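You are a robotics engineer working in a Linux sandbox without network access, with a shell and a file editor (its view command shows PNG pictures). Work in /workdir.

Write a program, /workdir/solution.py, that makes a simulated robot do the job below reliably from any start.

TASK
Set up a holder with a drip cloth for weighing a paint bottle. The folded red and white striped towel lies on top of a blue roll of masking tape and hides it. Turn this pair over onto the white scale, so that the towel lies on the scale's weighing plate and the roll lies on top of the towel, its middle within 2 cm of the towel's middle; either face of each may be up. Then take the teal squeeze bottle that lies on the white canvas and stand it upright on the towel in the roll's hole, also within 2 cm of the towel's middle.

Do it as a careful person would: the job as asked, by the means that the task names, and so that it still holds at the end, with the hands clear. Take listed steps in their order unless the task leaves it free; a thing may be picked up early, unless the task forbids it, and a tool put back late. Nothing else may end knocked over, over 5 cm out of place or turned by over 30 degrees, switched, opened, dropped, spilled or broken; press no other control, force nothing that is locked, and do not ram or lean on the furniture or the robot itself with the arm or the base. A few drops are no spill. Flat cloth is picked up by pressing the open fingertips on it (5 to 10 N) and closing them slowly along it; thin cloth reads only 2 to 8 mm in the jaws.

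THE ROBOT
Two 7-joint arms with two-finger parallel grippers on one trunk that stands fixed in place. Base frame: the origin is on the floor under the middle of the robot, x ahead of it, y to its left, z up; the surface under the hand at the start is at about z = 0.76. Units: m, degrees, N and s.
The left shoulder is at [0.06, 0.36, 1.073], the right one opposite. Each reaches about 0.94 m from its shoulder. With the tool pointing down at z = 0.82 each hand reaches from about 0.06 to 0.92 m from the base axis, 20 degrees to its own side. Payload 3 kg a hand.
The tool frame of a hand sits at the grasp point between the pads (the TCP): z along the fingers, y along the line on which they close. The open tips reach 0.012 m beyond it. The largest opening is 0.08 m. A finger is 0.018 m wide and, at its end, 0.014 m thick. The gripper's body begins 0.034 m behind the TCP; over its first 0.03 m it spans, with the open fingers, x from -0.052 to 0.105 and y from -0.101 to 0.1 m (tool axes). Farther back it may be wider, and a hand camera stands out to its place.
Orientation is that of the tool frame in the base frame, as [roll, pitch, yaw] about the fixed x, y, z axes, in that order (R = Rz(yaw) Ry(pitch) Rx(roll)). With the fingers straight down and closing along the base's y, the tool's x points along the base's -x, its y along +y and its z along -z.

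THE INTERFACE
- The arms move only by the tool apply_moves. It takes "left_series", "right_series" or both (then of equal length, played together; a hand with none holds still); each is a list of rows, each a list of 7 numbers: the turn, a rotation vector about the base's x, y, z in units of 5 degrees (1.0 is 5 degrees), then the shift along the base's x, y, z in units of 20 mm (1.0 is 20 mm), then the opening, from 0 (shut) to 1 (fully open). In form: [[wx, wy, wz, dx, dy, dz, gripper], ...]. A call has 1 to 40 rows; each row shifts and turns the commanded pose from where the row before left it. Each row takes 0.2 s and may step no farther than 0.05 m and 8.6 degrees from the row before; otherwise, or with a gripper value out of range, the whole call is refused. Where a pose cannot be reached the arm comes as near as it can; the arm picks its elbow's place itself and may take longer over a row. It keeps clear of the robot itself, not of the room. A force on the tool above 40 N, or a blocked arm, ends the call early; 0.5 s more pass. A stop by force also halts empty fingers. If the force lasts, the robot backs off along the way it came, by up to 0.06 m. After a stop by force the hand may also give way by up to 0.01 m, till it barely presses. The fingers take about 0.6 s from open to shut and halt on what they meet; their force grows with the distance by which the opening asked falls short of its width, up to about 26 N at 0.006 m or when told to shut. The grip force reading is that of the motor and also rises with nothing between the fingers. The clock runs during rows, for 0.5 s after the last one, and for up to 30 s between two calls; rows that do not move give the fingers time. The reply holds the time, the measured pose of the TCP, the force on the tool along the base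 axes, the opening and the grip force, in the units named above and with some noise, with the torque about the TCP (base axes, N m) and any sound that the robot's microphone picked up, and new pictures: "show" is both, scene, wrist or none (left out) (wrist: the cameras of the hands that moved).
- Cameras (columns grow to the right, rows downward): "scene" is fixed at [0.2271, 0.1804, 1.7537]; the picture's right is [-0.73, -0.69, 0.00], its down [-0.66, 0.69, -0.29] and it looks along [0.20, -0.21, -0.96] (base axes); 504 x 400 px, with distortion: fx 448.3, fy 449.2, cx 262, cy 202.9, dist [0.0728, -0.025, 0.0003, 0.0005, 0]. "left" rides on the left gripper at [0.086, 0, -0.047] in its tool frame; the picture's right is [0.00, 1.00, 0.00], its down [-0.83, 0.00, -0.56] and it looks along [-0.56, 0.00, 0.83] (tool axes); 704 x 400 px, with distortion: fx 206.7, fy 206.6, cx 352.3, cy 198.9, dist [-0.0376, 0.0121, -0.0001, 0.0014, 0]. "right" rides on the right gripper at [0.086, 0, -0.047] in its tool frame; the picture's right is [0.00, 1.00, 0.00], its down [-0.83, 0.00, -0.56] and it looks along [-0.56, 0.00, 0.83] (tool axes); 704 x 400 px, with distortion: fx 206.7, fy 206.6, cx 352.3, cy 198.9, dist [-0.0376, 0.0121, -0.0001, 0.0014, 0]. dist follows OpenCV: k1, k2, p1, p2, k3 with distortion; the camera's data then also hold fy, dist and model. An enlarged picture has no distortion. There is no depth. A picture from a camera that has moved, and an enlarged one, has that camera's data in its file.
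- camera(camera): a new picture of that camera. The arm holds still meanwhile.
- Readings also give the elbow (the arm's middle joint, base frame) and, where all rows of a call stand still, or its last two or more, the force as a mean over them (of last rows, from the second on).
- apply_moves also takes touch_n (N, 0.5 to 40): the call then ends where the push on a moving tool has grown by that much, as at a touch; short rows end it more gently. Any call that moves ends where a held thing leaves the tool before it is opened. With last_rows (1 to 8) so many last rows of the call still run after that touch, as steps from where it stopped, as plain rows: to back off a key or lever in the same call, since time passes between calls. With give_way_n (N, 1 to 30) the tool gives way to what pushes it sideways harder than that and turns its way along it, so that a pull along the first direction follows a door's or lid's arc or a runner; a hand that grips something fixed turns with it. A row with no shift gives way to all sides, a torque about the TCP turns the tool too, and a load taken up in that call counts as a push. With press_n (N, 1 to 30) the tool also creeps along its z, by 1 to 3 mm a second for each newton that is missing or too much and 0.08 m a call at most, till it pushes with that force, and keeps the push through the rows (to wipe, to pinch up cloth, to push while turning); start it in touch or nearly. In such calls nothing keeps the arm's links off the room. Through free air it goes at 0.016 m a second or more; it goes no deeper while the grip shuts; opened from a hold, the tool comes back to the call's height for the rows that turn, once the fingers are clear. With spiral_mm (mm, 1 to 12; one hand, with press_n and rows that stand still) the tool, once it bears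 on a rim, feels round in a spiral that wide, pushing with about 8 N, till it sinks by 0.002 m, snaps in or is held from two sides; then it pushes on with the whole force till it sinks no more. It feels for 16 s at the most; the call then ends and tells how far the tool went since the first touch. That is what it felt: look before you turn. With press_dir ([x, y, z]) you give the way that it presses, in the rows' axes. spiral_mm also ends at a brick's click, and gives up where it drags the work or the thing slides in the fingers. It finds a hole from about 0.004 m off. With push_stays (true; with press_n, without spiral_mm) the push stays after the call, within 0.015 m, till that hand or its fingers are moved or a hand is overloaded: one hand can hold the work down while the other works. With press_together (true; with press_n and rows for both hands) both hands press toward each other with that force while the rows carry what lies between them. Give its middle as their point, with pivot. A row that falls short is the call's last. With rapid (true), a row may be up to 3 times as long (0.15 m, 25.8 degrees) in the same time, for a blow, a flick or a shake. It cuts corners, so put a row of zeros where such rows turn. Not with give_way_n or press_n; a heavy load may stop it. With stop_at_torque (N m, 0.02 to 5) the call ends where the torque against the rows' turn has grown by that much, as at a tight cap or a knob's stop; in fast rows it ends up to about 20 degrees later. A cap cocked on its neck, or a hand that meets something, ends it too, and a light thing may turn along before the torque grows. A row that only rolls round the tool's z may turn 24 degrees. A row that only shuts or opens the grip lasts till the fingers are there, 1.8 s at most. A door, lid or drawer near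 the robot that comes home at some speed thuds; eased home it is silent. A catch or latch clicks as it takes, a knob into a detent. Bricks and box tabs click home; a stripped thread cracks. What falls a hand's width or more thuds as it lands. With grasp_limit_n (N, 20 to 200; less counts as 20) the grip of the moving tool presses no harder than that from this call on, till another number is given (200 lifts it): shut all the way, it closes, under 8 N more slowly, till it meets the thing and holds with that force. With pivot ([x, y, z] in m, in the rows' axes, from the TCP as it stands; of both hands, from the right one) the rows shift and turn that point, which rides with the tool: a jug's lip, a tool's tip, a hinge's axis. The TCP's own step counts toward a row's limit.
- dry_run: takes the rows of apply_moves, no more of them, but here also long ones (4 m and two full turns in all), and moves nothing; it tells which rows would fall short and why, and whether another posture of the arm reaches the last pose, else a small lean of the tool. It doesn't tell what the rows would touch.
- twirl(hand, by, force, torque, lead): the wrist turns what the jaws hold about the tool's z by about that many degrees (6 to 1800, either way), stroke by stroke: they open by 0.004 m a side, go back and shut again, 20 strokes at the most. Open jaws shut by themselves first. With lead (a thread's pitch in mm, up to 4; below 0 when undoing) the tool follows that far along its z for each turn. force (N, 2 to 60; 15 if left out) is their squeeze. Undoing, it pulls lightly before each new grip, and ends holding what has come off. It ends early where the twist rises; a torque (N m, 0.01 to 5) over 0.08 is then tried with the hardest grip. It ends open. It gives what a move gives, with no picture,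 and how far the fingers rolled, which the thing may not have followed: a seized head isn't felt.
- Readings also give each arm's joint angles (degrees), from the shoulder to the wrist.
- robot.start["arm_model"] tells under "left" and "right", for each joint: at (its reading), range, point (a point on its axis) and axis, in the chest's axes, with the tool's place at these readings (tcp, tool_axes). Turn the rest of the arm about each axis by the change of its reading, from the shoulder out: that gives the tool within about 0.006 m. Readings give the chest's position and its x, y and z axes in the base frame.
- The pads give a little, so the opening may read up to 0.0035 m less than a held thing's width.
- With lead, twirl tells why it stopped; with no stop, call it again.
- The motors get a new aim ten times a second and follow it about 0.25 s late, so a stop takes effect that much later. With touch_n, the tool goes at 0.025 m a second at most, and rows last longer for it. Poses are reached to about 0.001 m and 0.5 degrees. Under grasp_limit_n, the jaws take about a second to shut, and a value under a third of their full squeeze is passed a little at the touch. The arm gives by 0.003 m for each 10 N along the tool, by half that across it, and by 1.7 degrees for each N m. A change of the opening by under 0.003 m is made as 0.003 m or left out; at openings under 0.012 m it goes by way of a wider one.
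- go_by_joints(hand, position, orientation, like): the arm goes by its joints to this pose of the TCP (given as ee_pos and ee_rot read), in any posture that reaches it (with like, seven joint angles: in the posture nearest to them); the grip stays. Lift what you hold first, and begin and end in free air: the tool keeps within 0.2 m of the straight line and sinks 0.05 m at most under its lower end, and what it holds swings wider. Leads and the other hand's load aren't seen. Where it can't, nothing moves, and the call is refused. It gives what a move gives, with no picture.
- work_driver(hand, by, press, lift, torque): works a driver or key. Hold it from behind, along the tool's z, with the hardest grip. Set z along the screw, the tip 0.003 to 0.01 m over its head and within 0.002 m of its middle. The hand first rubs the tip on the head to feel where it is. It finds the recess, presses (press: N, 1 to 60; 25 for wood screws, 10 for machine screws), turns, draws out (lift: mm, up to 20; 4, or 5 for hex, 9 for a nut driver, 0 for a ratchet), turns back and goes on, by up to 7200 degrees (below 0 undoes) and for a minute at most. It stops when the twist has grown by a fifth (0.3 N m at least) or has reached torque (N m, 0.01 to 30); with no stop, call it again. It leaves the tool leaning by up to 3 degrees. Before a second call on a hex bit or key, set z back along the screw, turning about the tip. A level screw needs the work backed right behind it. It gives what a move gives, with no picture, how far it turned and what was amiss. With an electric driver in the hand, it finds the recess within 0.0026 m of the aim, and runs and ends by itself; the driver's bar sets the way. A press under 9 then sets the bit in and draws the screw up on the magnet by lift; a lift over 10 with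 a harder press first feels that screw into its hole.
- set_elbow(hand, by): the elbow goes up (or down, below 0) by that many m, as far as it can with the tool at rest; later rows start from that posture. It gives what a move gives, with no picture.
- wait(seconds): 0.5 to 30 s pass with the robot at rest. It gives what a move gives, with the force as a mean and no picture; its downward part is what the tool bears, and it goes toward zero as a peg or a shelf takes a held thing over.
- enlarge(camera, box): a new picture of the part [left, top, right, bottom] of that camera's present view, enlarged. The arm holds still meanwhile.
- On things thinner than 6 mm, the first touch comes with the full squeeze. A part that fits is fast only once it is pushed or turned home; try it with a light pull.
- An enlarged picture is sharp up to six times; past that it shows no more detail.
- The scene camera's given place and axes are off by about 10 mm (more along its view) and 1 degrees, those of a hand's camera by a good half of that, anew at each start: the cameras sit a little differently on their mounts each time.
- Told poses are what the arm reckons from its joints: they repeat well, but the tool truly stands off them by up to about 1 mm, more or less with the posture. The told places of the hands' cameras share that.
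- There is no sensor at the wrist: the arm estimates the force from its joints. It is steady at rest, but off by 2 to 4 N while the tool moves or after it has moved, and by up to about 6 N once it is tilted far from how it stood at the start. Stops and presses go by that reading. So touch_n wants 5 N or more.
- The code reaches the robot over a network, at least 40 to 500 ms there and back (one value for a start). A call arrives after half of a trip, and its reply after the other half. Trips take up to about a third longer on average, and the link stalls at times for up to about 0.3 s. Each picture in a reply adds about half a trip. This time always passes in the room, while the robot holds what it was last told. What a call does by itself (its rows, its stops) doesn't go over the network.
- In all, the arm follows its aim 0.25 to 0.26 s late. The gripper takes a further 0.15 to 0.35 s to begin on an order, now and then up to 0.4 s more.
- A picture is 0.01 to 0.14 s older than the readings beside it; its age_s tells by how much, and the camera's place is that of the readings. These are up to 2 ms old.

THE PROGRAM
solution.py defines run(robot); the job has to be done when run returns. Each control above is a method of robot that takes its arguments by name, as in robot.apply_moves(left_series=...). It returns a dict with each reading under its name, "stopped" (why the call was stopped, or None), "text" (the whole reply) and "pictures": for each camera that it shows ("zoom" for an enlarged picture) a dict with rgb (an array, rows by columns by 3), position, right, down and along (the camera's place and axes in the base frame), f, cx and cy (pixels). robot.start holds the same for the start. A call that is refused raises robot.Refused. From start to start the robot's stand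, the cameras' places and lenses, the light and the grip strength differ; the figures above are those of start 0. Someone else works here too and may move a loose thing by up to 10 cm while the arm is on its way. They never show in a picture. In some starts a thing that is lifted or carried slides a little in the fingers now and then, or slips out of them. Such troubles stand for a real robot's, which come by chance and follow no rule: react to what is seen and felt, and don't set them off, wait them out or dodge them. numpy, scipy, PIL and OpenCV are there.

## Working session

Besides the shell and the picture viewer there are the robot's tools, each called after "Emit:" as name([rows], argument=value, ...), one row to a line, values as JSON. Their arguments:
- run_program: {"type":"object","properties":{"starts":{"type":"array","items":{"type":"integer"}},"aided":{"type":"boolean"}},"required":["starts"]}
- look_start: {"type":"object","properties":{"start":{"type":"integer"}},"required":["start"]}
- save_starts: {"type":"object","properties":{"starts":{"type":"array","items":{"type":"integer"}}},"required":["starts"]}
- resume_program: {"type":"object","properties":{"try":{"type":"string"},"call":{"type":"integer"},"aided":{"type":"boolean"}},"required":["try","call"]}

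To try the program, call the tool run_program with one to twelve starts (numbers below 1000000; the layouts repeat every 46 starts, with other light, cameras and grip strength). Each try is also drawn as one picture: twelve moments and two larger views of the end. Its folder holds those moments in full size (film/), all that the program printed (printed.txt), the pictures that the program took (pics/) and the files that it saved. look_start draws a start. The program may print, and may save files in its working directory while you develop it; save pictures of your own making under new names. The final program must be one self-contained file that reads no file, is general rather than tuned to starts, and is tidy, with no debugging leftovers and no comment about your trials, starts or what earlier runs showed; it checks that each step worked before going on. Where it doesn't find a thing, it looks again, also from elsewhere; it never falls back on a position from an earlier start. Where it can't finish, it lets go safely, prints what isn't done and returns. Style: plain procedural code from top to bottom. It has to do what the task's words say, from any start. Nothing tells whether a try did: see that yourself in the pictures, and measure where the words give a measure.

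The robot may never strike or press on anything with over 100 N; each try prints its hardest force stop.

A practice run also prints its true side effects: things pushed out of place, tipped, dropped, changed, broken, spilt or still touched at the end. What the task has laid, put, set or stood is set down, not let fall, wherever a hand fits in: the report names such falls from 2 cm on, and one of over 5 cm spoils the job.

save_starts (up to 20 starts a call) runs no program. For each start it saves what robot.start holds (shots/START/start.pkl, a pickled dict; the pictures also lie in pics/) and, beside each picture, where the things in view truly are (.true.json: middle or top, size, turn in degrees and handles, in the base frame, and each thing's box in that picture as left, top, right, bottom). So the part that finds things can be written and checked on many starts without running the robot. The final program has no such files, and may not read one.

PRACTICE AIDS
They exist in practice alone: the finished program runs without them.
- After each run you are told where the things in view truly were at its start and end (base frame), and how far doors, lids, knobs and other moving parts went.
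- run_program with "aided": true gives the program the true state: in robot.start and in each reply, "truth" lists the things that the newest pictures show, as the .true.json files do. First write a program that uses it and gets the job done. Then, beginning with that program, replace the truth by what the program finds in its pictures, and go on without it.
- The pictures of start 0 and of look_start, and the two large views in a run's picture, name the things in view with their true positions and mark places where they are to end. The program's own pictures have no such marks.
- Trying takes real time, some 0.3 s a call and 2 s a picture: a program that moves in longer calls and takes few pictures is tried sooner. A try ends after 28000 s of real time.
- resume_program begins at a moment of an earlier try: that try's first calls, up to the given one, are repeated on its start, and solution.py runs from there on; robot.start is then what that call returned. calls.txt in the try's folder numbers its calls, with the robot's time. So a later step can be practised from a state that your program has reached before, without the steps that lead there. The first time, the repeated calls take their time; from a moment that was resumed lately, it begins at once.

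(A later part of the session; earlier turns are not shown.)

View /workdir/m.png

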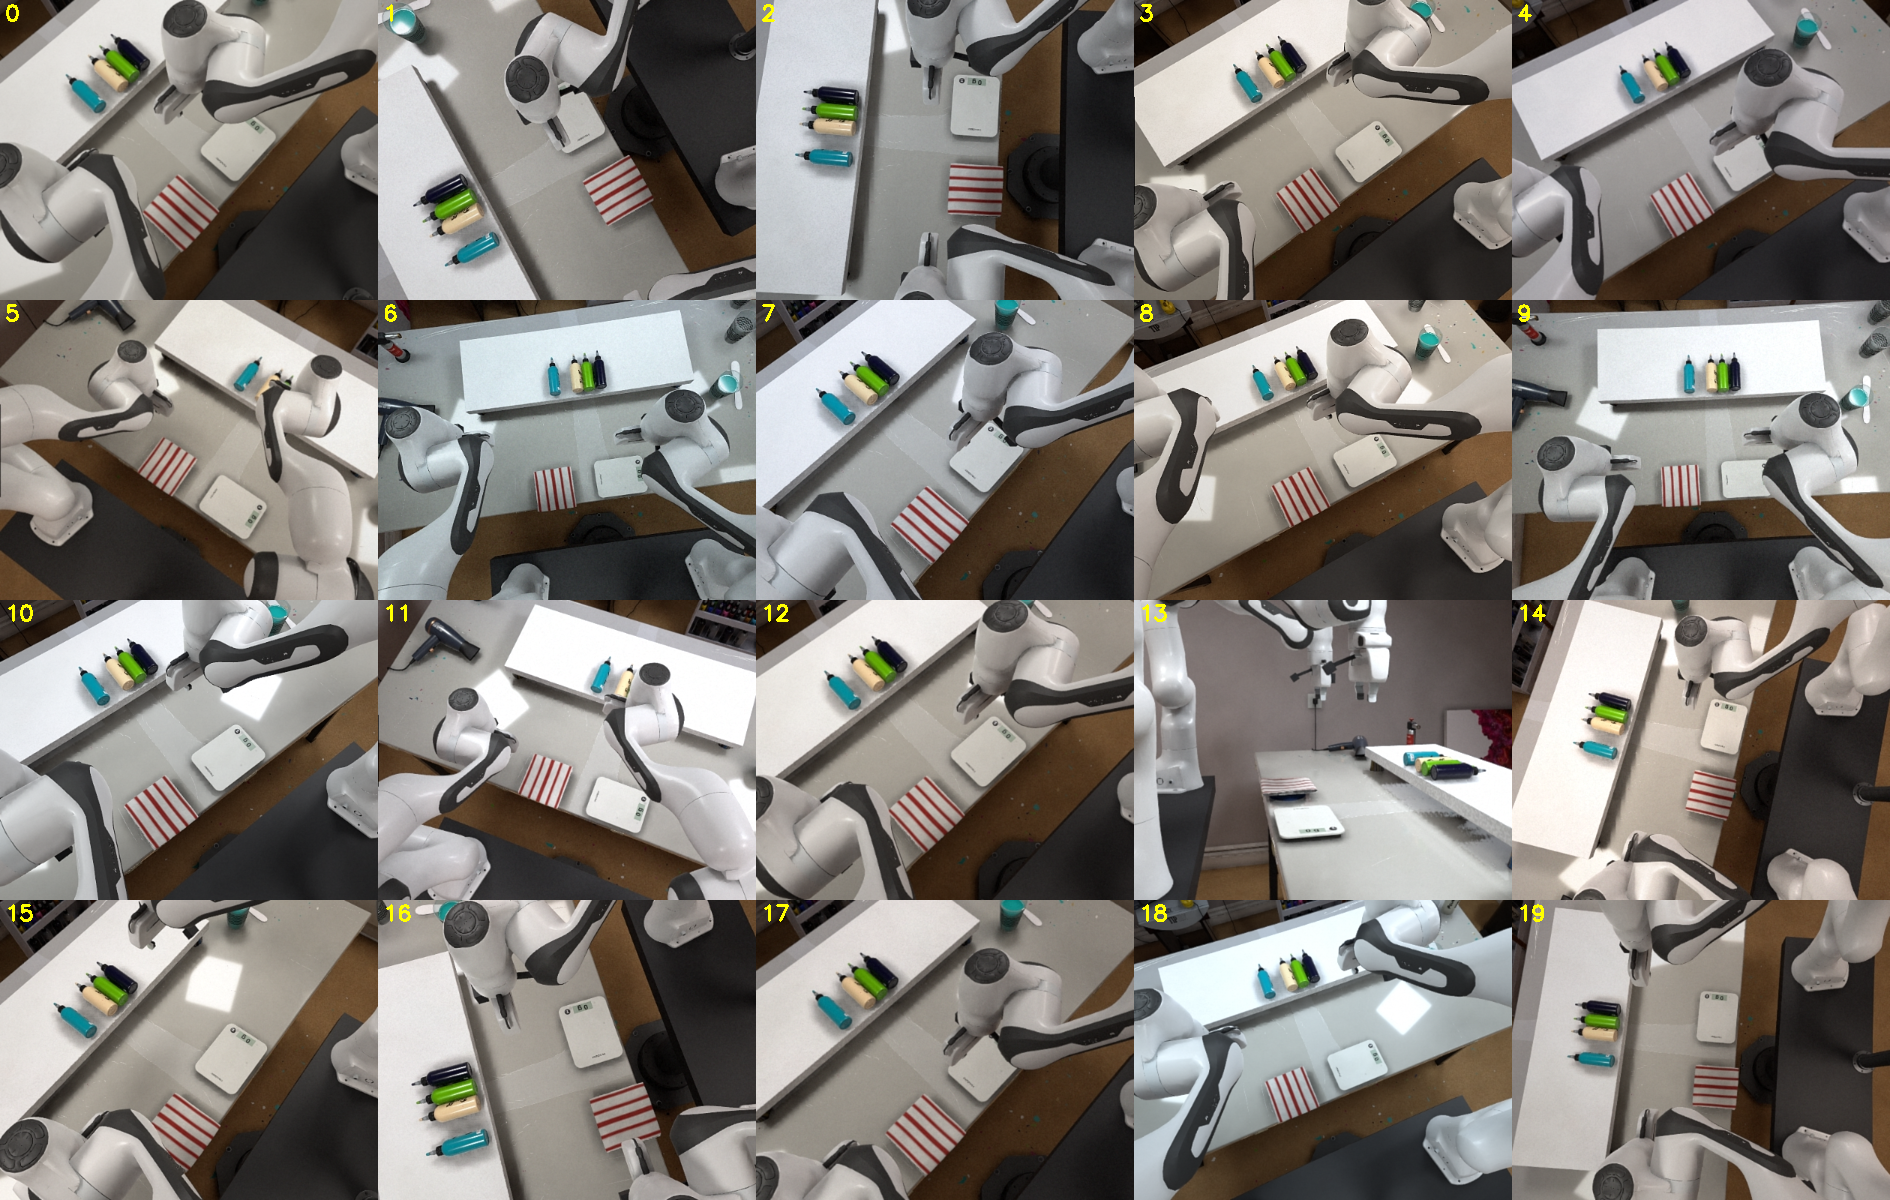

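```bash
cd /workdir; mkdir -p dev; cat > dev/base.py <<'E'
import numpy as np, cv2, pickle
from scipy.spatial.transform import Rotation as Rot
np.set_printoptions(precision=4,suppress=True,linewidth=160)
S={}
def unit(v):
    v=np.asarray(v,float); return v/np.linalg.norm(v)
def upd(r):
    S['r']=r; return r
def pose(h):
    r=S['r']; return np.array(r[h+'_ee_pos']),Rot.from_euler('xyz',r[h+'_ee_rot'],degrees=True).as_matrix()
def rot(ax,deg): return Rot.from_rotvec(unit(ax)*np.radians(deg)).as_matrix()
DOWN=np.diag([-1.,1,-1])
def ori(yaw=0,tilt=0,side=0):
    # tilt>0: fingers point forward
    return rot([0,0,1],yaw)@rot([0,1,0],-tilt)@rot([1,0,0],side)@DOWN
def rows(p0,R0,p1,R1,g,step=0.035,ang=7):
    w=Rot.from_matrix(R1@R0.T).as_rotvec(degrees=True); d=np.asarray(p1)-p0
    n=int(max(1,np.ceil(np.linalg.norm(d)/step),np.ceil(np.linalg.norm(w)/ang)))
    return [[*map(float,w/n/5),*map(float,d/n/0.02),float(g)]]*n
def move(robot,h,p=None,R=None,g=None,step=0.035,ang=7,hold=0,**k):
    p0,R0=pose(h)
    if p is None:p=p0
    if R is None:R=R0
    if g is None:g=S.get(h+'g',1.0)
    S[h+'g']=g
    rw=rows(p0,R0,p,R,g,step,ang)+[[0,0,0,0,0,0,float(g)]]*hold
    while rw:
        r=upd(robot.apply_moves(**{h+'_series':rw[:40]},**k)); rw=rw[40:]
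        if r['stopped']: break
    p1,R1=pose(h)
    print(h,'t=%.1f'%r['clock'],'at',p1,'err',np.round((p1-p)*1000,1),'%.1f deg'%np.degrees(Rot.from_matrix(R1@R.T).magnitude()),'F',r[h+'_wrist_force'],'gap',r[h+'_finger_gap'],r[h+'_grip_force'],'q',r[h+'_joint angles'],r['stopped'])
    return r
def truth(r):
    t=r['truth']
    if isinstance(t,dict): t=t.get('things',t)
    return {x['name']:x for x in t}
E
cat > dev/e1.py <<'E'
def run(robot):
    upd(robot.start); T=truth(robot.start)
    c=np.array(T['folded tea towel']['centre'])
    r=move(robot,'left',[c[0]+0.09,c[1],0.95],ori(0,0),show='wrist')
    print(r['text'])
    r=move(robot,'left',[c[0]+0.02,c[1]+0.16,0.90],ori(-90,-20),show='wrist')
    r=move(robot,'left',[c[0]+0.0,c[1]+0.16,0.82],ori(-90,10),show='wrist')
    r=robot.enlarge(camera='left',box=[200,80,500,250])
    print(r['text']); print({k:v for k,v in r['pictures']['zoom'].items() if k!='rgb'}, r['pictures']['zoom']['rgb'].shape)
    r=robot.dry_run(left_series=[[0,0,0,0,0,10,1],[0,0,0,30,0,0,1]])
    print(r)
E
cat dev/base.py dev/e1.py > solution.py
```

```text
(no output)
```

Emit:
run_program(starts=[4], aided=true)

```text
start 4: the program ran to its end; ended at 10 s after 5 calls; force stops 0; side effects: none; picture: runs/003_start4/film.png
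truly, at the start (base frame, m): folded tea towel middle [0.4, 0.15, 0.793], turned -90.0 degrees; white paint scale pan top [0.415, -0.102, 0.778], turned 0.0 degrees; teal paint bottle middle [0.824, 0.092, 0.87], turned -91.0 degrees; white paint scale middle [0.415, -0.12, 0.769], turned 0.0 degrees; white paint scale tare button middle [0.463, -0.199, 0.779], slid to -0.0 (shut 0.0, open 0.002); stand cup middle [0.788, 0.423, 0.786], turned -80.0 degrees
truly, at the end (base frame, m): folded tea towel middle [0.4, 0.15, 0.793], turned -90.0 degrees; white paint scale pan top [0.415, -0.102, 0.778], turned 0.0 degrees; masking tape middle [0.4, 0.15, 0.772], turned -90.0 degrees; teal paint bottle middle [0.824, 0.092, 0.87], turned -91.0 degrees; white paint scale middle [0.415, -0.12, 0.769], turned 0.0 degrees; white paint scale tare button middle [0.463, -0.199, 0.779], slid to -0.0 (shut 0.0, open 0.002); stand cup middle [0.788, 0.423, 0.786], turned -80.0 degrees
truly, parts that move: white paint scale tare button slides from 0 (shut) to 2 (open) mm: -0 at the start, -0 to -0 on the way, -0 at the end; teal paint bottle nozzle turns from 0 (shut) to 180 (open) degrees: 0 at the start, 0 to 0 on the way, 0 at the end; cream paint bottle nozzle turns from 0 (shut) to 180 (open) degrees: 0 at the start, 0 to 0 on the way, 0 at the end
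-1.5, 18.1, 140.1, 0.7, 41.3, 25.5]
left_elbow: [0.1263, 0.325, 1.3911]
right_ee_pos: [0.4051, -0.0652, 1.1082]
right_ee_rot: [-180.0, 0.0, 180.0]
right_wrist_force: [0.2, 0.6, -0.2]
right_torque: [-0.15, 0.05, -0.17]
right_finger_gap: 0.0799
right_grip_force: 0.1
right_joint angles: [31.7, -17.9, 8.1, 132.2, 2.7, 65.6, 38.3]
right_elbow: [0.037, -0.36, 1.3988]
left joints allow a turn about the tool's z of: [230.0, -90.0]
chest position: [-0.0, 0.0, 1.073]
chest axes: [[1.0, 0.0, 0.0], [0.0, 1.0, 0.0], [0.0, 0.0, 1.0]]
left t=7.4 at [0.4194 0.3096 0.9002] err [-0.6 -0.4  0.2] 0.3 deg F [1.9, 2.4, -2.0] gap 0.0799 0.0 q [3.9, -9.7, 9.9, 158.3, -28.1, 39.9, -53.3] None
left t=9.3 at [0.4008 0.3095 0.8201] err [ 0.8 -0.5  0.1] 0.6 deg F [1.1, 0.6, -3.6] gap 0.0799 0.0 q [11.4, 2.7, 0.7, 163.8, 41.3, 14.3, -117.9] None
2.28 times; it has an f, cx and cy of its own
{'position': array([0.3998, 0.4017, 0.8517]), 'right': array([1.    , 0.0038, 0.0069]), 'down': array([-0.0019, -0.721 ,  0.6929]), 'along': array([ 0.0077, -0.6929, -0.721 ]), 'f': 470.4, 'cx': 358.7, 'cy': 277.9, 'age_s': 0.044} (397, 704, 3)
{'stopped': None, 'text': 'left hand would fall short: row 2 (row 2: the arm is stretched; short by 0.148 m and 0.0 degrees; no clear posture reaches the last pose from here)', 'left hand would fall short': 'row 2 (row 2: the arm is stretched; short by 0.148 m and 0.0 degrees; no clear posture reaches the last pose from here)', 'truth': [{'name': 'folded tea towel', 'centre': [0.4, 0.15, 0.793], 'size': [0.158, 0.164, 0.017], 'yaw': -90.0, 'tilt': 0, 'foot_top_z': [0.784, 0.802]}, {'name': 'white paint scale pan', 'top': [0.415, -0.102, 0.778], 'size': [0.126, 0.12], 'yaw': 0.0}, {'name': 'masking tape', 'centre': [0.4, 0.15, 0.772], 'size': [0.112, 0.112, 0.025], 'yaw': -90.0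, 'tilt': 0, 'foot_top_z': [0.76, 0.785]}, {'name': 'teal paint bottle', 'centre': [0.824, 0.092, 0.87], 'size': [0.044, 0.043, 0.122], 'yaw': -91.0, 'tilt': 90, 'foot_top_z': [0.848, 0.892]}, {'name': 'white paint scale', 'centre': [0.415, -0.12, 0.769], 'size': [0.15, 0.2, 0.018], 'yaw': 0.0, 'tilt': 0, 'foot_top_z': [0.76, 0.778]}, {'name': 'white paint scale tare button', 'centre': [0.463, -0.199, 0.779], 'handles': [[0.463, -0.199, 0.781]], 'moves': 'slides', 'axis': [0.0, 0.0, -1.0], 'now': -0.0, 'shut_open': [0.0, 0.002]}, {'name': 'stand cup', 'centre': [0.788, 0.423, 0.786], 'size': [0.058, 0.056, 0.051], 'yaw': -80.0, 'tilt': 180, 'foot_top_z': [0.76, 0.811]}], 'pictures': {}}
```

```bash
cd /workdir; ls -R runs/003_start4 | head -50; head -c 1500 runs/003_start4/printed.txt; cat runs/003_start4/calls.txt; cat > mont.py <<'E'
import sys,cv2,numpy as np
# usage: mont.py out cols scale files...
out,cols,sc=sys.argv[1],int(sys.argv[2]),float(sys.argv[3])
ims=[cv2.imread(f) for f in sys.argv[4:]]
ims=[cv2.resize(i,None,fx=sc,fy=sc,interpolation=cv2.INTER_AREA if sc<1 else cv2.INTER_CUBIC) for i in ims]
H=max(i.shape[0] for i in ims);W=max(i.shape[1] for i in ims)
rows=(len(ims)+cols-1)//cols
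M=np.zeros((rows*H,cols*W,3),np.uint8)
for k,(i,f) in enumerate(zip(ims,sys.argv[4:])):
    cv2.putText(i,'/'.join(f.split('/')[-3:]).replace('/pics','')[-34:-4],(4,13),0,0.42,(0,255,255),1)
    M[k//cols*H:k//cols*H+i.shape[0],k%cols*W:k%cols*W+i.shape[1]]=i
cv2.imwrite(out,M)
E
python3 mont.py m.png 2 1 $(ls runs/003_start4/pics/*.png | grep -v 000_)
```

```text
runs/003_start4:
calls.txt
film
film.png
pics
printed.txt
solution.py

runs/003_start4/film:
00_0s.png
01_0s.png
02_0s.png
03_7s.png
04_7s.png
05_7s.png
06_7s.png
07_7s.png
08_7s.png
09_10s.png
10_10s.png
11_10s.png

runs/003_start4/pics:
000_left.json
000_left.png
000_right.json
000_right.png
000_scene.json
000_scene.png
001_left.json
001_left.png
002_left.json
002_left.png
004_left.json
004_left.png
005_zoom.json
005_zoom.png
left t=3.0 at [0.49   0.1499 0.9501] err [ 0.  -0.1  0.1] 0.0 deg F [0.0, 0.0, -2.4] gap 0.0799 0.0 q [7.9, -1.5, 18.1, 140.1, 0.7, 41.3, 25.5] None
clock: 3.0
left_ee_pos: [0.49, 0.1499, 0.9501]
left_ee_rot: [180.0, 0.0, -180.0]
left_wrist_force: [0.0, 0.0, -2.4]
left_torque: [-0.1, 0.05, 0.08]
left_finger_gap: 0.0799
left_grip_force: 0.0
left_joint angles: [7.9, -1.5, 18.1, 140.1, 0.7, 41.3, 25.5]
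left_elbow: [0.1263, 0.325, 1.3911]
right_ee_pos: [0.4051, -0.0652, 1.1082]
right_ee_rot: [-180.0, 0.0, 180.0]
right_wrist_force: [0.2, 0.6, -0.2]
right_torque: [-0.15, 0.05, -0.17]
right_finger_gap: 0.0799
right_grip_force: 0.1
right_joint angles: [31.7, -17.9, 8.1, 132.2, 2.7, 65.6, 38.3]
right_elbow: [0.037, -0.36, 1.3988]
left joints allow a turn about the tool's z of: [230.0, -90.0]
chest position: [-0.0, 0.0, 1.073]
chest axes: [[1.0, 0.0, 0.0], [0.0, 1.0, 0.0], [0.0, 0.0, 1.0]]
left t=7.4 at [0.4194 0.3096 0.9002] err [-0.6 -0.4  0.2] 0.3 deg F [1.9, 2.4, -2.0] gap 0.0799 0.0 q [3.9, -9.7, 9.9, 158.3, -28.1, 39.9, -53.3] None
left t=9.3 at [0.4008 0.3095 0.8201] err [ 0.8 -0.5  0.1] 0.6 deg F [1.1, 0.6, -3.6] gap 0.0799 0.0 q [11.4, 2.7, 0.7, 163.8, 41.3, 14.3, -117.9] None
2.28 times; it has an f, cx and cy of its own
{'position': array([0.3998, 0.4017, 0.8517]), 'right': array([1.    , 0.0038, 0.0069]), 'down': array([-0.0019, -0.721 ,  0.6929]), 'along': array([ 0.0077, -0.6929, -0.721 ]), 'f': 470.4, 'cx': 358.7, 'cy': 277.9, 'age_s': 0.044} (397, 704, 3)
{'stopped': No1 3.0 s apply_moves
2 7.4 s apply_moves
3 9.3 s apply_moves
4 9.7 s enlarge
5 10.1 s dry_run
```

View /workdir/m.png

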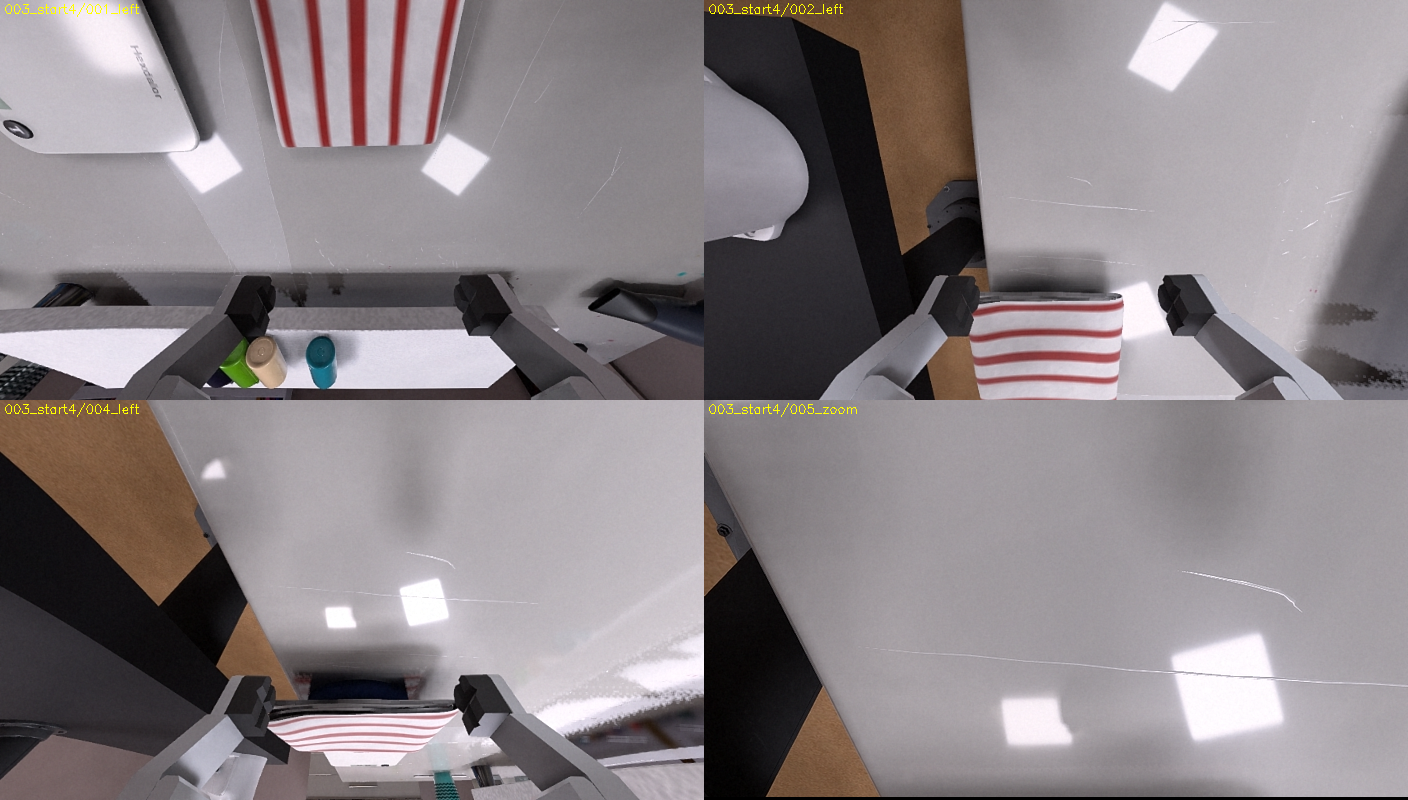

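```bash
cd /workdir; cat > dev/e1.py <<'E'
def run(robot):
    upd(robot.start); T=truth(robot.start)
    c=np.array(T['folded tea towel']['centre'])
    move(robot,'right',[0.45,-0.3,1.0],ori(0,0))
    r=move(robot,'right',[c[0]+0.02,c[1]-0.25,0.88],ori(90,20))
    r=move(robot,'right',[c[0]+0.02,c[1]-0.22,0.82],ori(90,35),show='wrist')
    r=robot.enlarge(camera='right',box=[270,220,440,330])
    r=move(robot,'left',[c[0],c[1],0.9],ori(0,0))
    r=move(robot,'left',[c[0],c[1],0.825],ori(0,0))
    r=move(robot,'left',[c[0],c[1],0.80],ori(0,0),touch_n=5)
    r=upd(robot.apply_moves(left_series=[[0,0,0,0,0,0,1]]*5,press_n=7,show='wrist')); print(r['left_ee_pos'],r['left_wrist_force'])
    r=robot.enlarge(camera='right',box=[270,220,440,330])
    r=upd(robot.apply_moves(left_series=[[0,0,0,0,0,0,float(g)] for g in np.linspace(1,0,16)],press_n=7,show='wrist')); print(r['left_ee_pos'],r['left_wrist_force'],r['left_finger_gap'],r['left_grip_force'])
    r=robot.enlarge(camera='right',box=[270,220,440,330])
    r=move(robot,'left',[c[0],c[1],0.85],g=0,step=0.01,show='wrist')
    r=robot.enlarge(camera='right',box=[240,220,470,370])
    print(truth(r)['folded tea towel'],truth(r).get('masking tape'))
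E
cat dev/base.py dev/e1.py > solution.py
```

```text
(no output)
```

Emit:
run_program(starts=[4], aided=true)

```text
start 4: the program ran to its end; ended at 20 s after 13 calls; force stops 1, the hardest at 40 N; side effects: none; picture: runs/004_start4/film.png
truly, at the start (base frame, m): folded tea towel middle [0.4, 0.15, 0.793], turned -90.0 degrees; white paint scale pan top [0.415, -0.102, 0.778], turned 0.0 degrees; teal paint bottle middle [0.824, 0.092, 0.87], turned -91.0 degrees; white paint scale middle [0.415, -0.12, 0.769], turned 0.0 degrees; white paint scale tare button middle [0.463, -0.199, 0.779], slid to -0.0 (shut 0.0, open 0.002); stand cup middle [0.788, 0.423, 0.786], turned -80.0 degrees
truly, at the end (base frame, m): folded tea towel middle [0.401, 0.15, 0.793], turned -90.0 degrees; white paint scale pan top [0.415, -0.102, 0.778], turned 0.0 degrees; masking tape middle [0.401, 0.15, 0.772], turned -90.0 degrees; teal paint bottle middle [0.824, 0.092, 0.87], turned -91.0 degrees; white paint scale middle [0.415, -0.12, 0.769], turned 0.0 degrees; green paint bottle middle [0.823, -0.041, 0.87], turned -91.0 degrees; dark blue paint bottle middle [0.826, -0.091, 0.87], turned -92.0 degrees; cream paint bottle middle [0.824, 0.003, 0.87], turned -91.0 degrees
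truly, parts that move: white paint scale tare button slides from 0 (shut) to 2 (open) mm: -0 at the start, -0 to -0 on the way, -0 at the end
right t=2.2 at [ 0.4503 -0.3005  0.9994] err [ 0.3 -0.5 -0.6] 0.2 deg F [-0.2, 0.9, 0.1] gap 0.0799 0.1 q [18.2, -21.3, -9.8, 152.2, -4.5, 48.9, 11.9] None
right t=5.8 at [ 0.4189 -0.0995  0.8813] err [-1.1  0.5  1.3] 0.3 deg F [-0.4, -0.1, -0.7] gap 0.0799 0.1 q [57.1, 2.0, -20.4, 151.3, 50.2, 21.9, -99.8] None
right t=7.2 at [ 0.4199 -0.0698  0.82  ] err [-0.1  0.2  0. ] 0.2 deg F [0.2, 0.1, -1.4] gap 0.0799 0.0 q [55.7, 16.2, -19.0, 143.4, 95.0, 31.8, -140.3] None
left t=10.2 at [0.3996 0.1502 0.8994] err [-0.4  0.2 -0.6] 0.2 deg F [2.1, 1.3, -2.5] gap 0.0799 0.0 q [10.2, -7.0, 22.5, 156.1, 5.0, 30.5, 28.3] None
left t=11.5 at [0.3999 0.1495 0.8248] err [-0.1 -0.5 -0.2] 0.0 deg F [0.8, 0.3, -3.2] gap 0.0799 0.1 q [9.5, 7.9, 20.2, 155.8, -9.4, 17.0, 38.5] None
left t=13.1 at [0.4014 0.1503 0.8138] err [ 1.4  0.3 13.8] 0.1 deg F [0.3, 0.4, -1.6] gap 0.0799 0.1 q [10.3, 10.3, 18.5, 155.3, -12.4, 15.2, 40.5] stopped in row 1 (left hand): the force on the tool changed by as much as was asked; the commanded pose now lies on the row's line, as far along as the tool got
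[0.401, 0.1498, 0.8138] [1.0, 0.6, 5.7]
[0.4001, 0.1493, 0.814] [0.7, -0.9, -3.2] 0.0479 0.1
left t=19.6 at [0.4002 0.1507 0.8493] err [ 0.2  0.7 -0.7] 0.2 deg F [1.1, 1.8, -3.3] gap 0.0 23.2 q [8.4, 2.7, 22.6, 156.6, -2.9, 20.7, 33.6] None
{'name': 'folded tea towel', 'centre': [0.401, 0.15, 0.793], 'size': [0.158, 0.164, 0.017], 'yaw': -90.0, 'tilt': 0, 'foot_top_z': [0.784, 0.802]} {'name': 'masking tape', 'centre': [0.401, 0.15, 0.772], 'size': [0.112, 0.112, 0.025], 'yaw': -90.0, 'tilt': 0, 'foot_top_z': [0.76, 0.785]}
```

```bash
cd /workdir; cat runs/004_start4/calls.txt; python3 mont.py m.png 2 0.9 $(ls runs/004_start4/pics/*.png | grep -v 000_)
```

```text
1 2.2 s apply_moves
2 5.8 s apply_moves
3 7.2 s apply_moves
4 7.5 s enlarge
5 10.2 s apply_moves
6 11.5 s apply_moves
7 13.1 s apply_moves
8 14.8 s apply_moves
9 15.2 s enlarge
10 17.6 s apply_moves
11 17.9 s enlarge
12 19.6 s apply_moves
13 19.9 s enlarge
```

View /workdir/m.png

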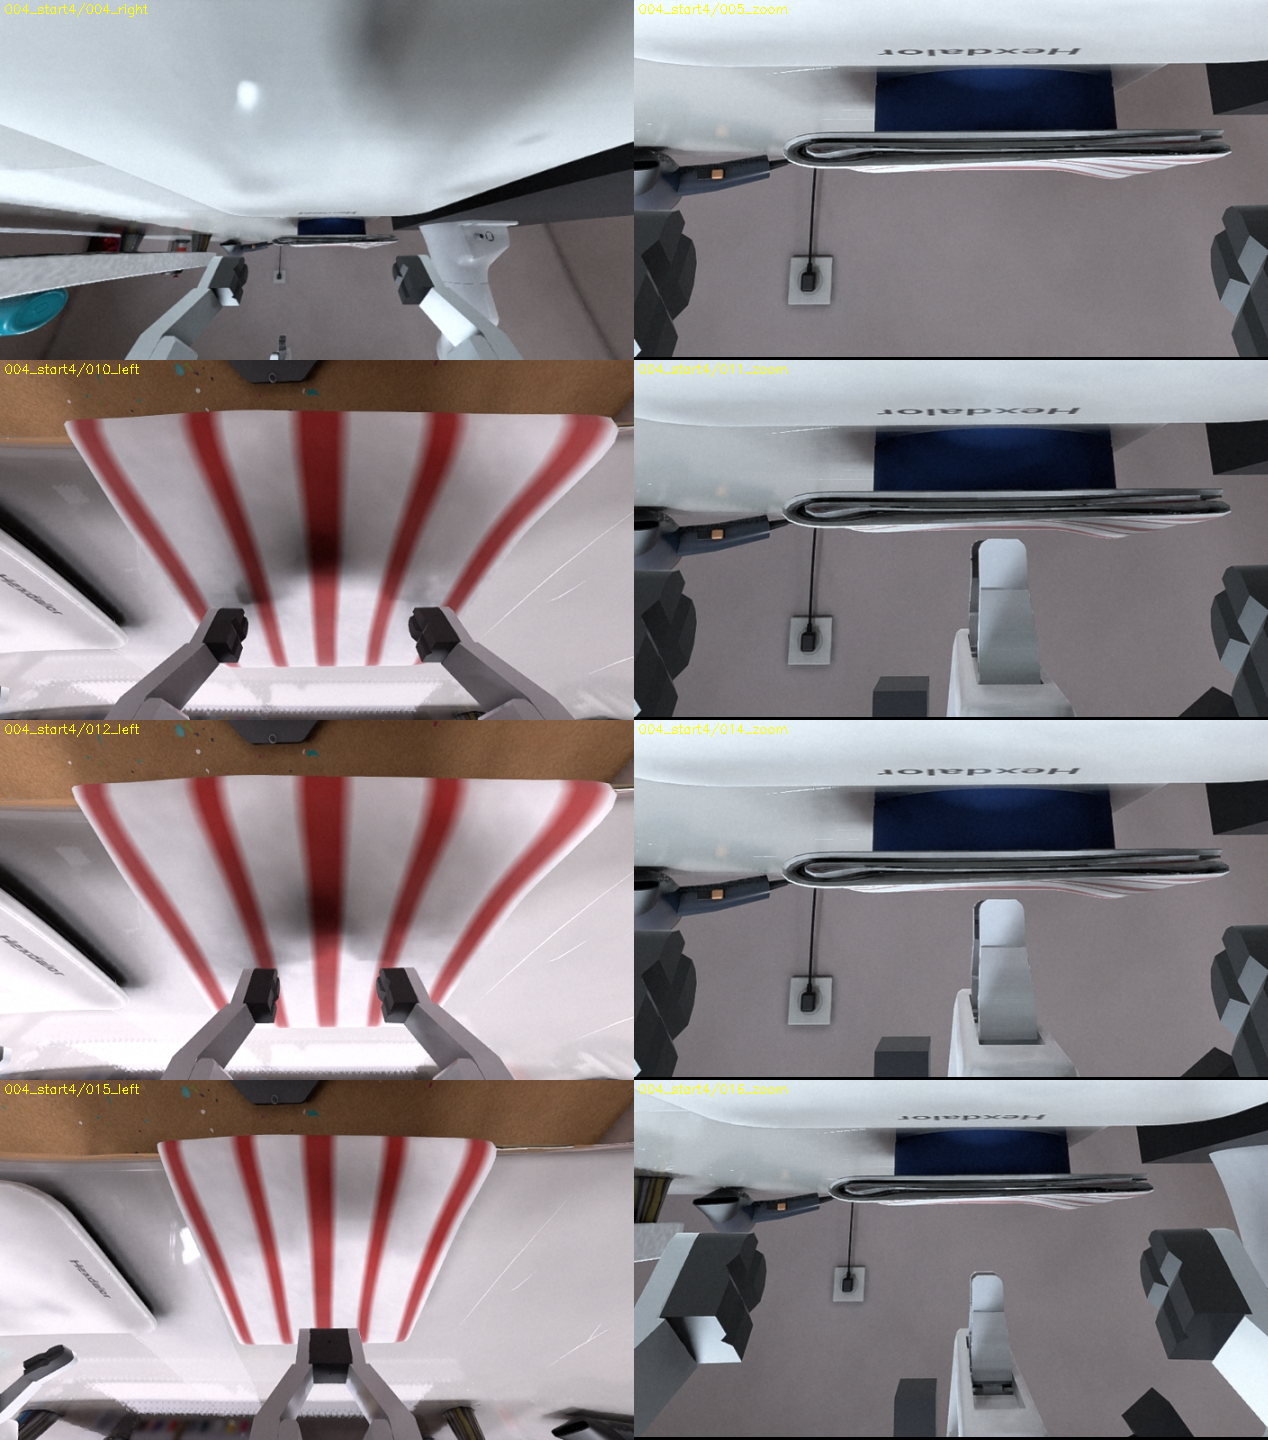

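```bash
cd /workdir; cat >> dev/base.py <<'E'
def move2(robot,pl,Rl,gl,pr,Rr,gr,step=0.035,ang=7,hold=0,**k):
    (a,A),(b,B)=pose('left'),pose('right')
    n=max(len(rows(a,A,pl,Rl,gl,step,ang)),len(rows(b,B,pr,Rr,gr,step,ang)))
    def rw(p0,R0,p1,R1,g):
        w=Rot.from_matrix(R1@R0.T).as_rotvec(degrees=True); d=np.asarray(p1)-p0
        return [[*map(float,w/n/5),*map(float,d/n/0.02),float(g)]]*n+[[0,0,0,0,0,0,float(g)]]*hold
    S['leftg']=gl;S['rightg']=gr
    r=upd(robot.apply_moves(left_series=rw(a,A,pl,Rl,gl),right_series=rw(b,B,pr,Rr,gr),**k))
    rep(r); return r
def rep(r):
    print('t=%.1f'%r['clock'],'L',r['left_ee_pos'],r['left_wrist_force'],'R',r['right_ee_pos'],r['right_wrist_force'],r['stopped'])
def tt(r,*names):
    T=truth(r)
    for n in names:
        t=T.get(n); print('   ',n,t and (t['centre'],t['yaw'],t['tilt'],t['foot_top_z']))
E
cat > dev/e1.py <<'E'
def run(robot):
    upd(robot.start); T=truth(robot.start)
    c=np.array(T['folded tea towel']['centre']); pan=np.array(T['white paint scale pan']['top'])
    Y=np.array([0,1.,0]); Z=np.array([0,0,1.])
    tl=10; g=0.55
    RL,RR=ori(-90,tl),ori(90,tl)
    move2(robot,c+Y*0.13+Z*0.12,RL,g,c-Y*0.13+Z*0.12,RR,g)
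    r=move2(robot,c+Y*0.11+Z*0.006,RL,g,c-Y*0.11+Z*0.006,RR,g,show='both')
    print(r['left_joint angles'],r['right_joint angles'])
    r=move2(robot,c+Y*0.094+Z*0.006,RL,g,c-Y*0.094+Z*0.006,RR,g,step=0.005,hold=2)
    z=[[0,0,0,0,0,0,g]]
    r=upd(robot.apply_moves(left_series=z*8,right_series=z*8,press_n=8,press_together=True,show='both')); print(r['text']); tt(r,'folded tea towel','masking tape')
    up=[[0,0,0,0,0,0.2,g]]*4
    r=upd(robot.apply_moves(left_series=up,right_series=up,press_n=8,press_together=True,show='both')); rep(r); tt(r,'folded tea towel','masking tape')
    d=(pan-c); n=16
    ac=[[0,0,0,d[0]/n/0.02,d[1]/n/0.02,0,g]]*n
    r=upd(robot.apply_moves(left_series=ac,right_series=ac,press_n=8,press_together=True,show='both')); rep(r); tt(r,'folded tea towel','masking tape')
    dn=[[0,0,0,0,0,-0.022/8/0.02,g]]*8
    r=upd(robot.apply_moves(left_series=dn,right_series=dn,press_n=8,press_together=True,show='both')); rep(r); tt(r,'folded tea towel','masking tape')
    a,b=pose('left')[0],pose('right')[0]
    r=move2(robot,a+Y*0.015,RL,g,b-Y*0.015,RR,g,step=0.005)
    r=move2(robot,a+Y*0.03+Z*0.1,RL,g,b-Y*0.03+Z*0.1,RR,g,show='both'); tt(r,'folded tea towel','masking tape')
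E
cat dev/base.py dev/e1.py > solution.py
```

```text
(no output)
```

Emit:
run_program(starts=[13], aided=true)

```text
start 13: the program ran to its end; ended at 21 s after 9 calls; force stops 1, the hardest at 42 N; side effects: none; picture: runs/005_start13/film.png
truly, at the start (base frame, m): folded tea towel middle [0.4, 0.1, 0.793], turned -90.0 degrees; white paint scale pan top [0.415, -0.152, 0.778], turned 0.0 degrees; masking tape middle [0.4, 0.1, 0.772], turned -90.0 degrees; teal paint bottle middle [0.824, 0.042, 0.87], turned -91.0 degrees; dark blue paint bottle middle [0.826, -0.141, 0.87], turned -92.0 degrees; green paint bottle middle [0.823, -0.091, 0.87], turned -91.0 degrees; white paint scale tare button middle [0.463, -0.249, 0.779], slid to -0.0 (shut 0.0, open 0.002); cream paint bottle middle [0.824, -0.047, 0.87], turned -91.0 degrees; white paint scale middle [0.415, -0.17, 0.769], turned 0.0 degrees; stand cup middle [0.788, 0.373, 0.786], turned -80.0 degrees; dark blue paint bottle cap middle [0.883, -0.142, 0.87], turned -92.0 degrees; green paint bottle cap middle [0.88, -0.092, 0.87], turned -91.0 degrees; cream paint bottle cap middle [0.881, -0.048, 0.87], turned -91.0 degrees; dark blue paint bottle nozzle middle [0.901, -0.143, 0.87], turned to 0.0 degrees (shut 0.0, open 180.0); green paint bottle nozzle middle [0.898, -0.093, 0.87], turned to 0.0 degrees (shut 0.0, open 180.0); cream paint bottle nozzle middle [0.899, -0.048, 0.87], turned to 0.0 degrees (shut 0.0, open 180.0)
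truly, at the end (base frame, m): folded tea towel middle [0.399, -0.038, 0.779], turned -93.0 degrees; white paint scale pan top [0.417, -0.202, 0.778], turned -4.0 degrees; masking tape middle [0.403, 0.005, 0.772], turned -100.0 degrees; teal paint bottle middle [0.824, 0.042, 0.87], turned -91.0 degrees; white paint scale tare button middle [0.458, -0.302, 0.779], slid to -0.0 (shut 0.0, open 0.002); white paint scale middle [0.416, -0.22, 0.769], turned -4.0 degrees; cream paint bottle middle [0.824, -0.047, 0.87], turned -91.0 degrees; green paint bottle middle [0.823, -0.091, 0.87], turned -91.0 degrees; dark blue paint bottle middle [0.826, -0.141, 0.87], turned -92.0 degrees; stand cup middle [0.787, -0.475, 0.786], turned -10.0 degrees
truly, parts that move: white paint scale tare button slides from 0 (shut) to 2 (open) mm: -0 at the start, -0 to -0 on the way, -0 at the end; dark blue paint bottle nozzle turns from 0 (shut) to 180 (open) degrees: 0 at the start, 0 to 0 on the way, 0 at the end; green paint bottle nozzle turns from 0 (shut) to 180 (open) degrees: 0 at the start, 0 to 0 on the way, 0 at the end; cream paint bottle nozzle turns from 0 (shut) to 180 (open) degrees: 0 at the start, 0 to 0 on the way, 0 at the end
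, 0.0, 0.8] R [0.3998, -0.0103, 0.7997] [-1.2, 1.1, -0.5] None
[33.1, 10.8, -3.2, 157.5, 54.3, 11.0, -113.5] [32.3, 21.2, 13.2, 142.7, 14.6, 9.9, -59.8]
t=6.8 L [0.3991, 0.1944, 0.7987] [-1.9, 0.2, -1.2] R [0.4004, 0.0062, 0.7984] [-0.1, 1.0, -0.2] None
clock: 9.1
left_ee_pos: [0.3996, 0.1801, 0.7986]
left_ee_rot: [-179.7, 10.1, 90.1]
left_wrist_force: [-1.8, 1.5, -1.3]
left_mean force: [-1.51, 1.44, -1.1]
left_torque: [-0.08, -0.16, 0.16]
left_finger_gap: 0.0439
left_grip_force: 0.2
left_joint angles: [35.5, 11.9, -1.9, 155.8, 52.9, 11.2, -108.2]
left_elbow: [0.1798, 0.2769, 1.3649]
right_ee_pos: [0.4009, 0.0202, 0.7979]
right_ee_rot: [-180.0, 10.1, -90.1]
right_wrist_force: [-3.1, 1.0, 0.5]
right_mean force: [-1.69, 0.16, -0.62]
right_torque: [-0.2, -0.38, 0.09]
right_finger_gap: 0.0439
right_grip_force: 0.0
right_joint angles: [36.4, 23.4, 11.3, 138.7, 12.8, 11.2, -55.7]
right_elbow: [0.211, -0.2281, 1.331]
left joints allow a turn about the tool's z of: [190.0, -240.0]
right joints allow a turn about the tool's z of: [40.0, -210.0]
chest position: [-0.0, -0.0, 1.0732]
chest axes: [[1.0, 0.0, 0.0], [0.0, 1.0, 0.0], [0.0, 0.0, 1.0]]
    folded tea towel ([0.4, 0.097, 0.799], -90.0, 26, [0.762, 0.835])
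    masking tape ([0.4, 0.1, 0.772], -90.0, 0, [0.76, 0.785])
t=10.8 L [0.3995, 0.1718, 0.8142] [-1.7, 1.0, -1.8] R [0.4003, 0.0287, 0.8148] [-0.6, 0.7, -1.4] None
    folded tea towel ([0.4, 0.093, 0.809], -91.0, 49, [0.77, 0.848])
    masking tape ([0.4, 0.1, 0.772], -90.0, 0, [0.76, 0.785])
t=14.9 L [0.4145, -0.0461, 0.8183] [0.3, 5.8, 7.0] R [0.4152, -0.2578, 0.8148] [-0.8, 2.5, -0.5] None
    folded tea towel ([0.398, -0.032, 0.784], -94.0, 8, [0.744, 0.823])
    masking tape ([0.403, 0.005, 0.772], -101.0, 0, [0.76, 0.785])
t=17.4 L [0.4153, -0.0552, 0.815] [-1.0, 0.4, 1.6] R [0.415, -0.2528, 0.7974] [-0.3, 0.7, -0.2] stopped in row 8 (left hand): the force on the tool passed its limit at 42 N (the readings are from after the stop); the commanded pose is now the measured one
    folded tea towel ([0.398, -0.042, 0.779], -94.0, 5, [0.751, 0.808])
    masking tape ([0.403, 0.001, 0.772], -101.0, 0, [0.76, 0.785])
t=19.1 L [0.4164, -0.0391, 0.815] [-0.9, -0.7, -0.7] R [0.4157, -0.2679, 0.7973] [-0.6, 1.0, -1.3] None
t=20.4 L [0.4144, -0.0249, 0.9141] [-0.1, 0.7, -2.0] R [0.4147, -0.2829, 0.8975] [0.3, 2.3, -0.6] None
    folded tea towel ([0.399, -0.038, 0.779], -93.0, 2, [0.755, 0.804])
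    masking tape ([0.403, 0.005, 0.772], -100.0, 0, [0.76, 0.785])
```

```bash
cd /workdir; ls runs/005_start13/pics/*.png; python3 mont.py m.png 3 0.85 $(ls runs/005_start13/pics/*.png | grep -v 000_ | head -6)
```

```text
runs/005_start13/pics/000_left.png
runs/005_start13/pics/000_right.png
runs/005_start13/pics/000_scene.png
runs/005_start13/pics/002_left.png
runs/005_start13/pics/002_right.png
runs/005_start13/pics/002_scene.png
runs/005_start13/pics/004_left.png
runs/005_start13/pics/004_right.png
runs/005_start13/pics/004_scene.png
runs/005_start13/pics/005_left.png
runs/005_start13/pics/005_right.png
runs/005_start13/pics/005_scene.png
runs/005_start13/pics/006_left.png
runs/005_start13/pics/006_right.png
runs/005_start13/pics/006_scene.png
runs/005_start13/pics/007_left.png
runs/005_start13/pics/007_right.png
runs/005_start13/pics/007_scene.png
runs/005_start13/pics/009_left.png
runs/005_start13/pics/009_right.png
runs/005_start13/pics/009_scene.png
```

View /workdir/m.png

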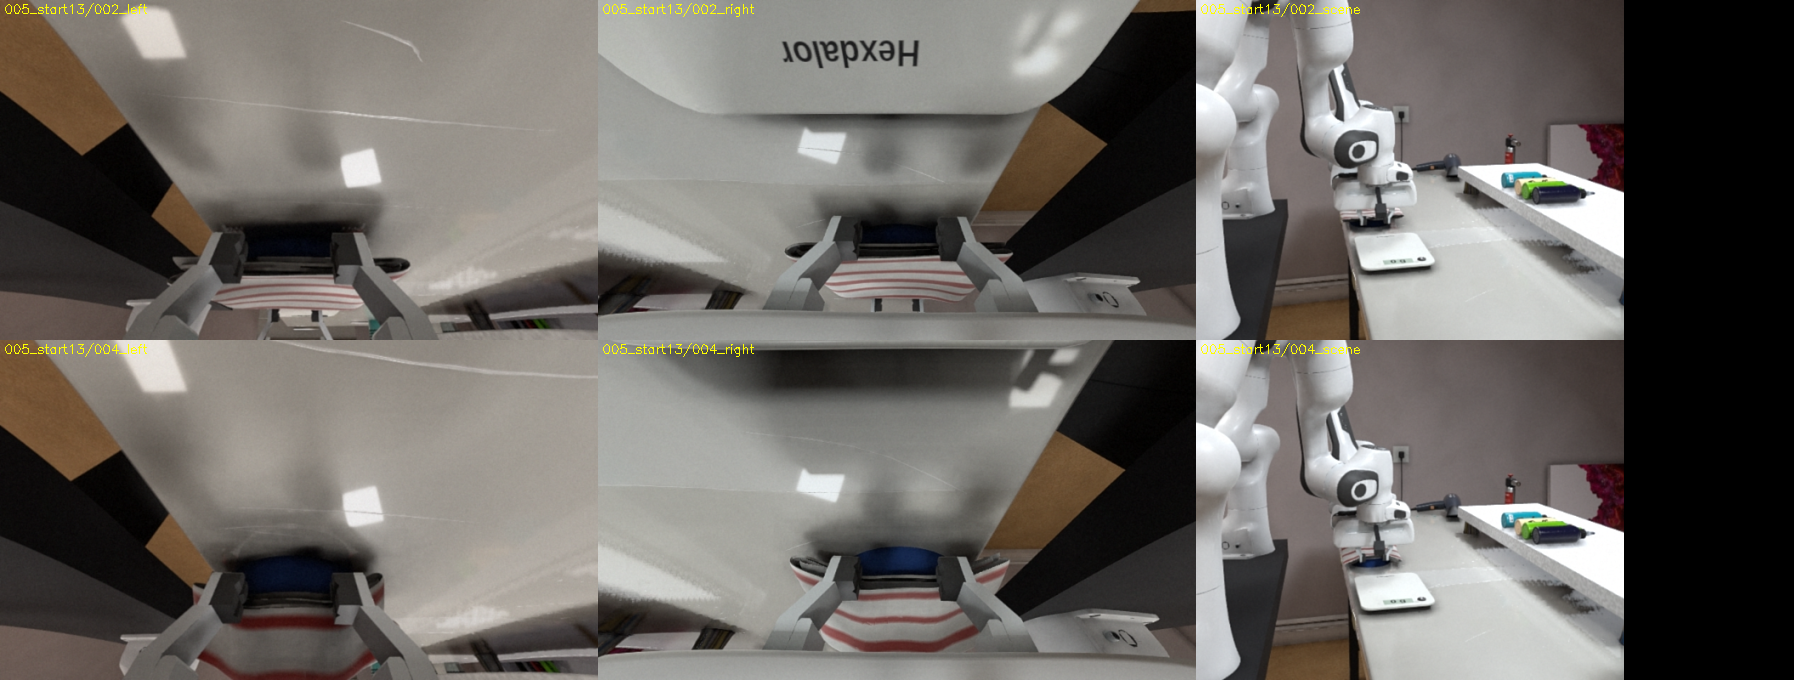

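```bash
cd /workdir; P=runs/005_start13/pics; ls runs/005_start13/film; python3 mont.py m.png 3 0.85 $P/005_left.png $P/005_right.png $P/006_left.png $P/006_right.png $P/009_left.png $P/009_right.png
```

```text
00_0s.png
01_5s.png
02_5s.png
03_9s.png
04_11s.png
05_11s.png
06_15s.png
07_15s.png
08_17s.png
09_20s.png
10_20s.png
11_21s.png
```

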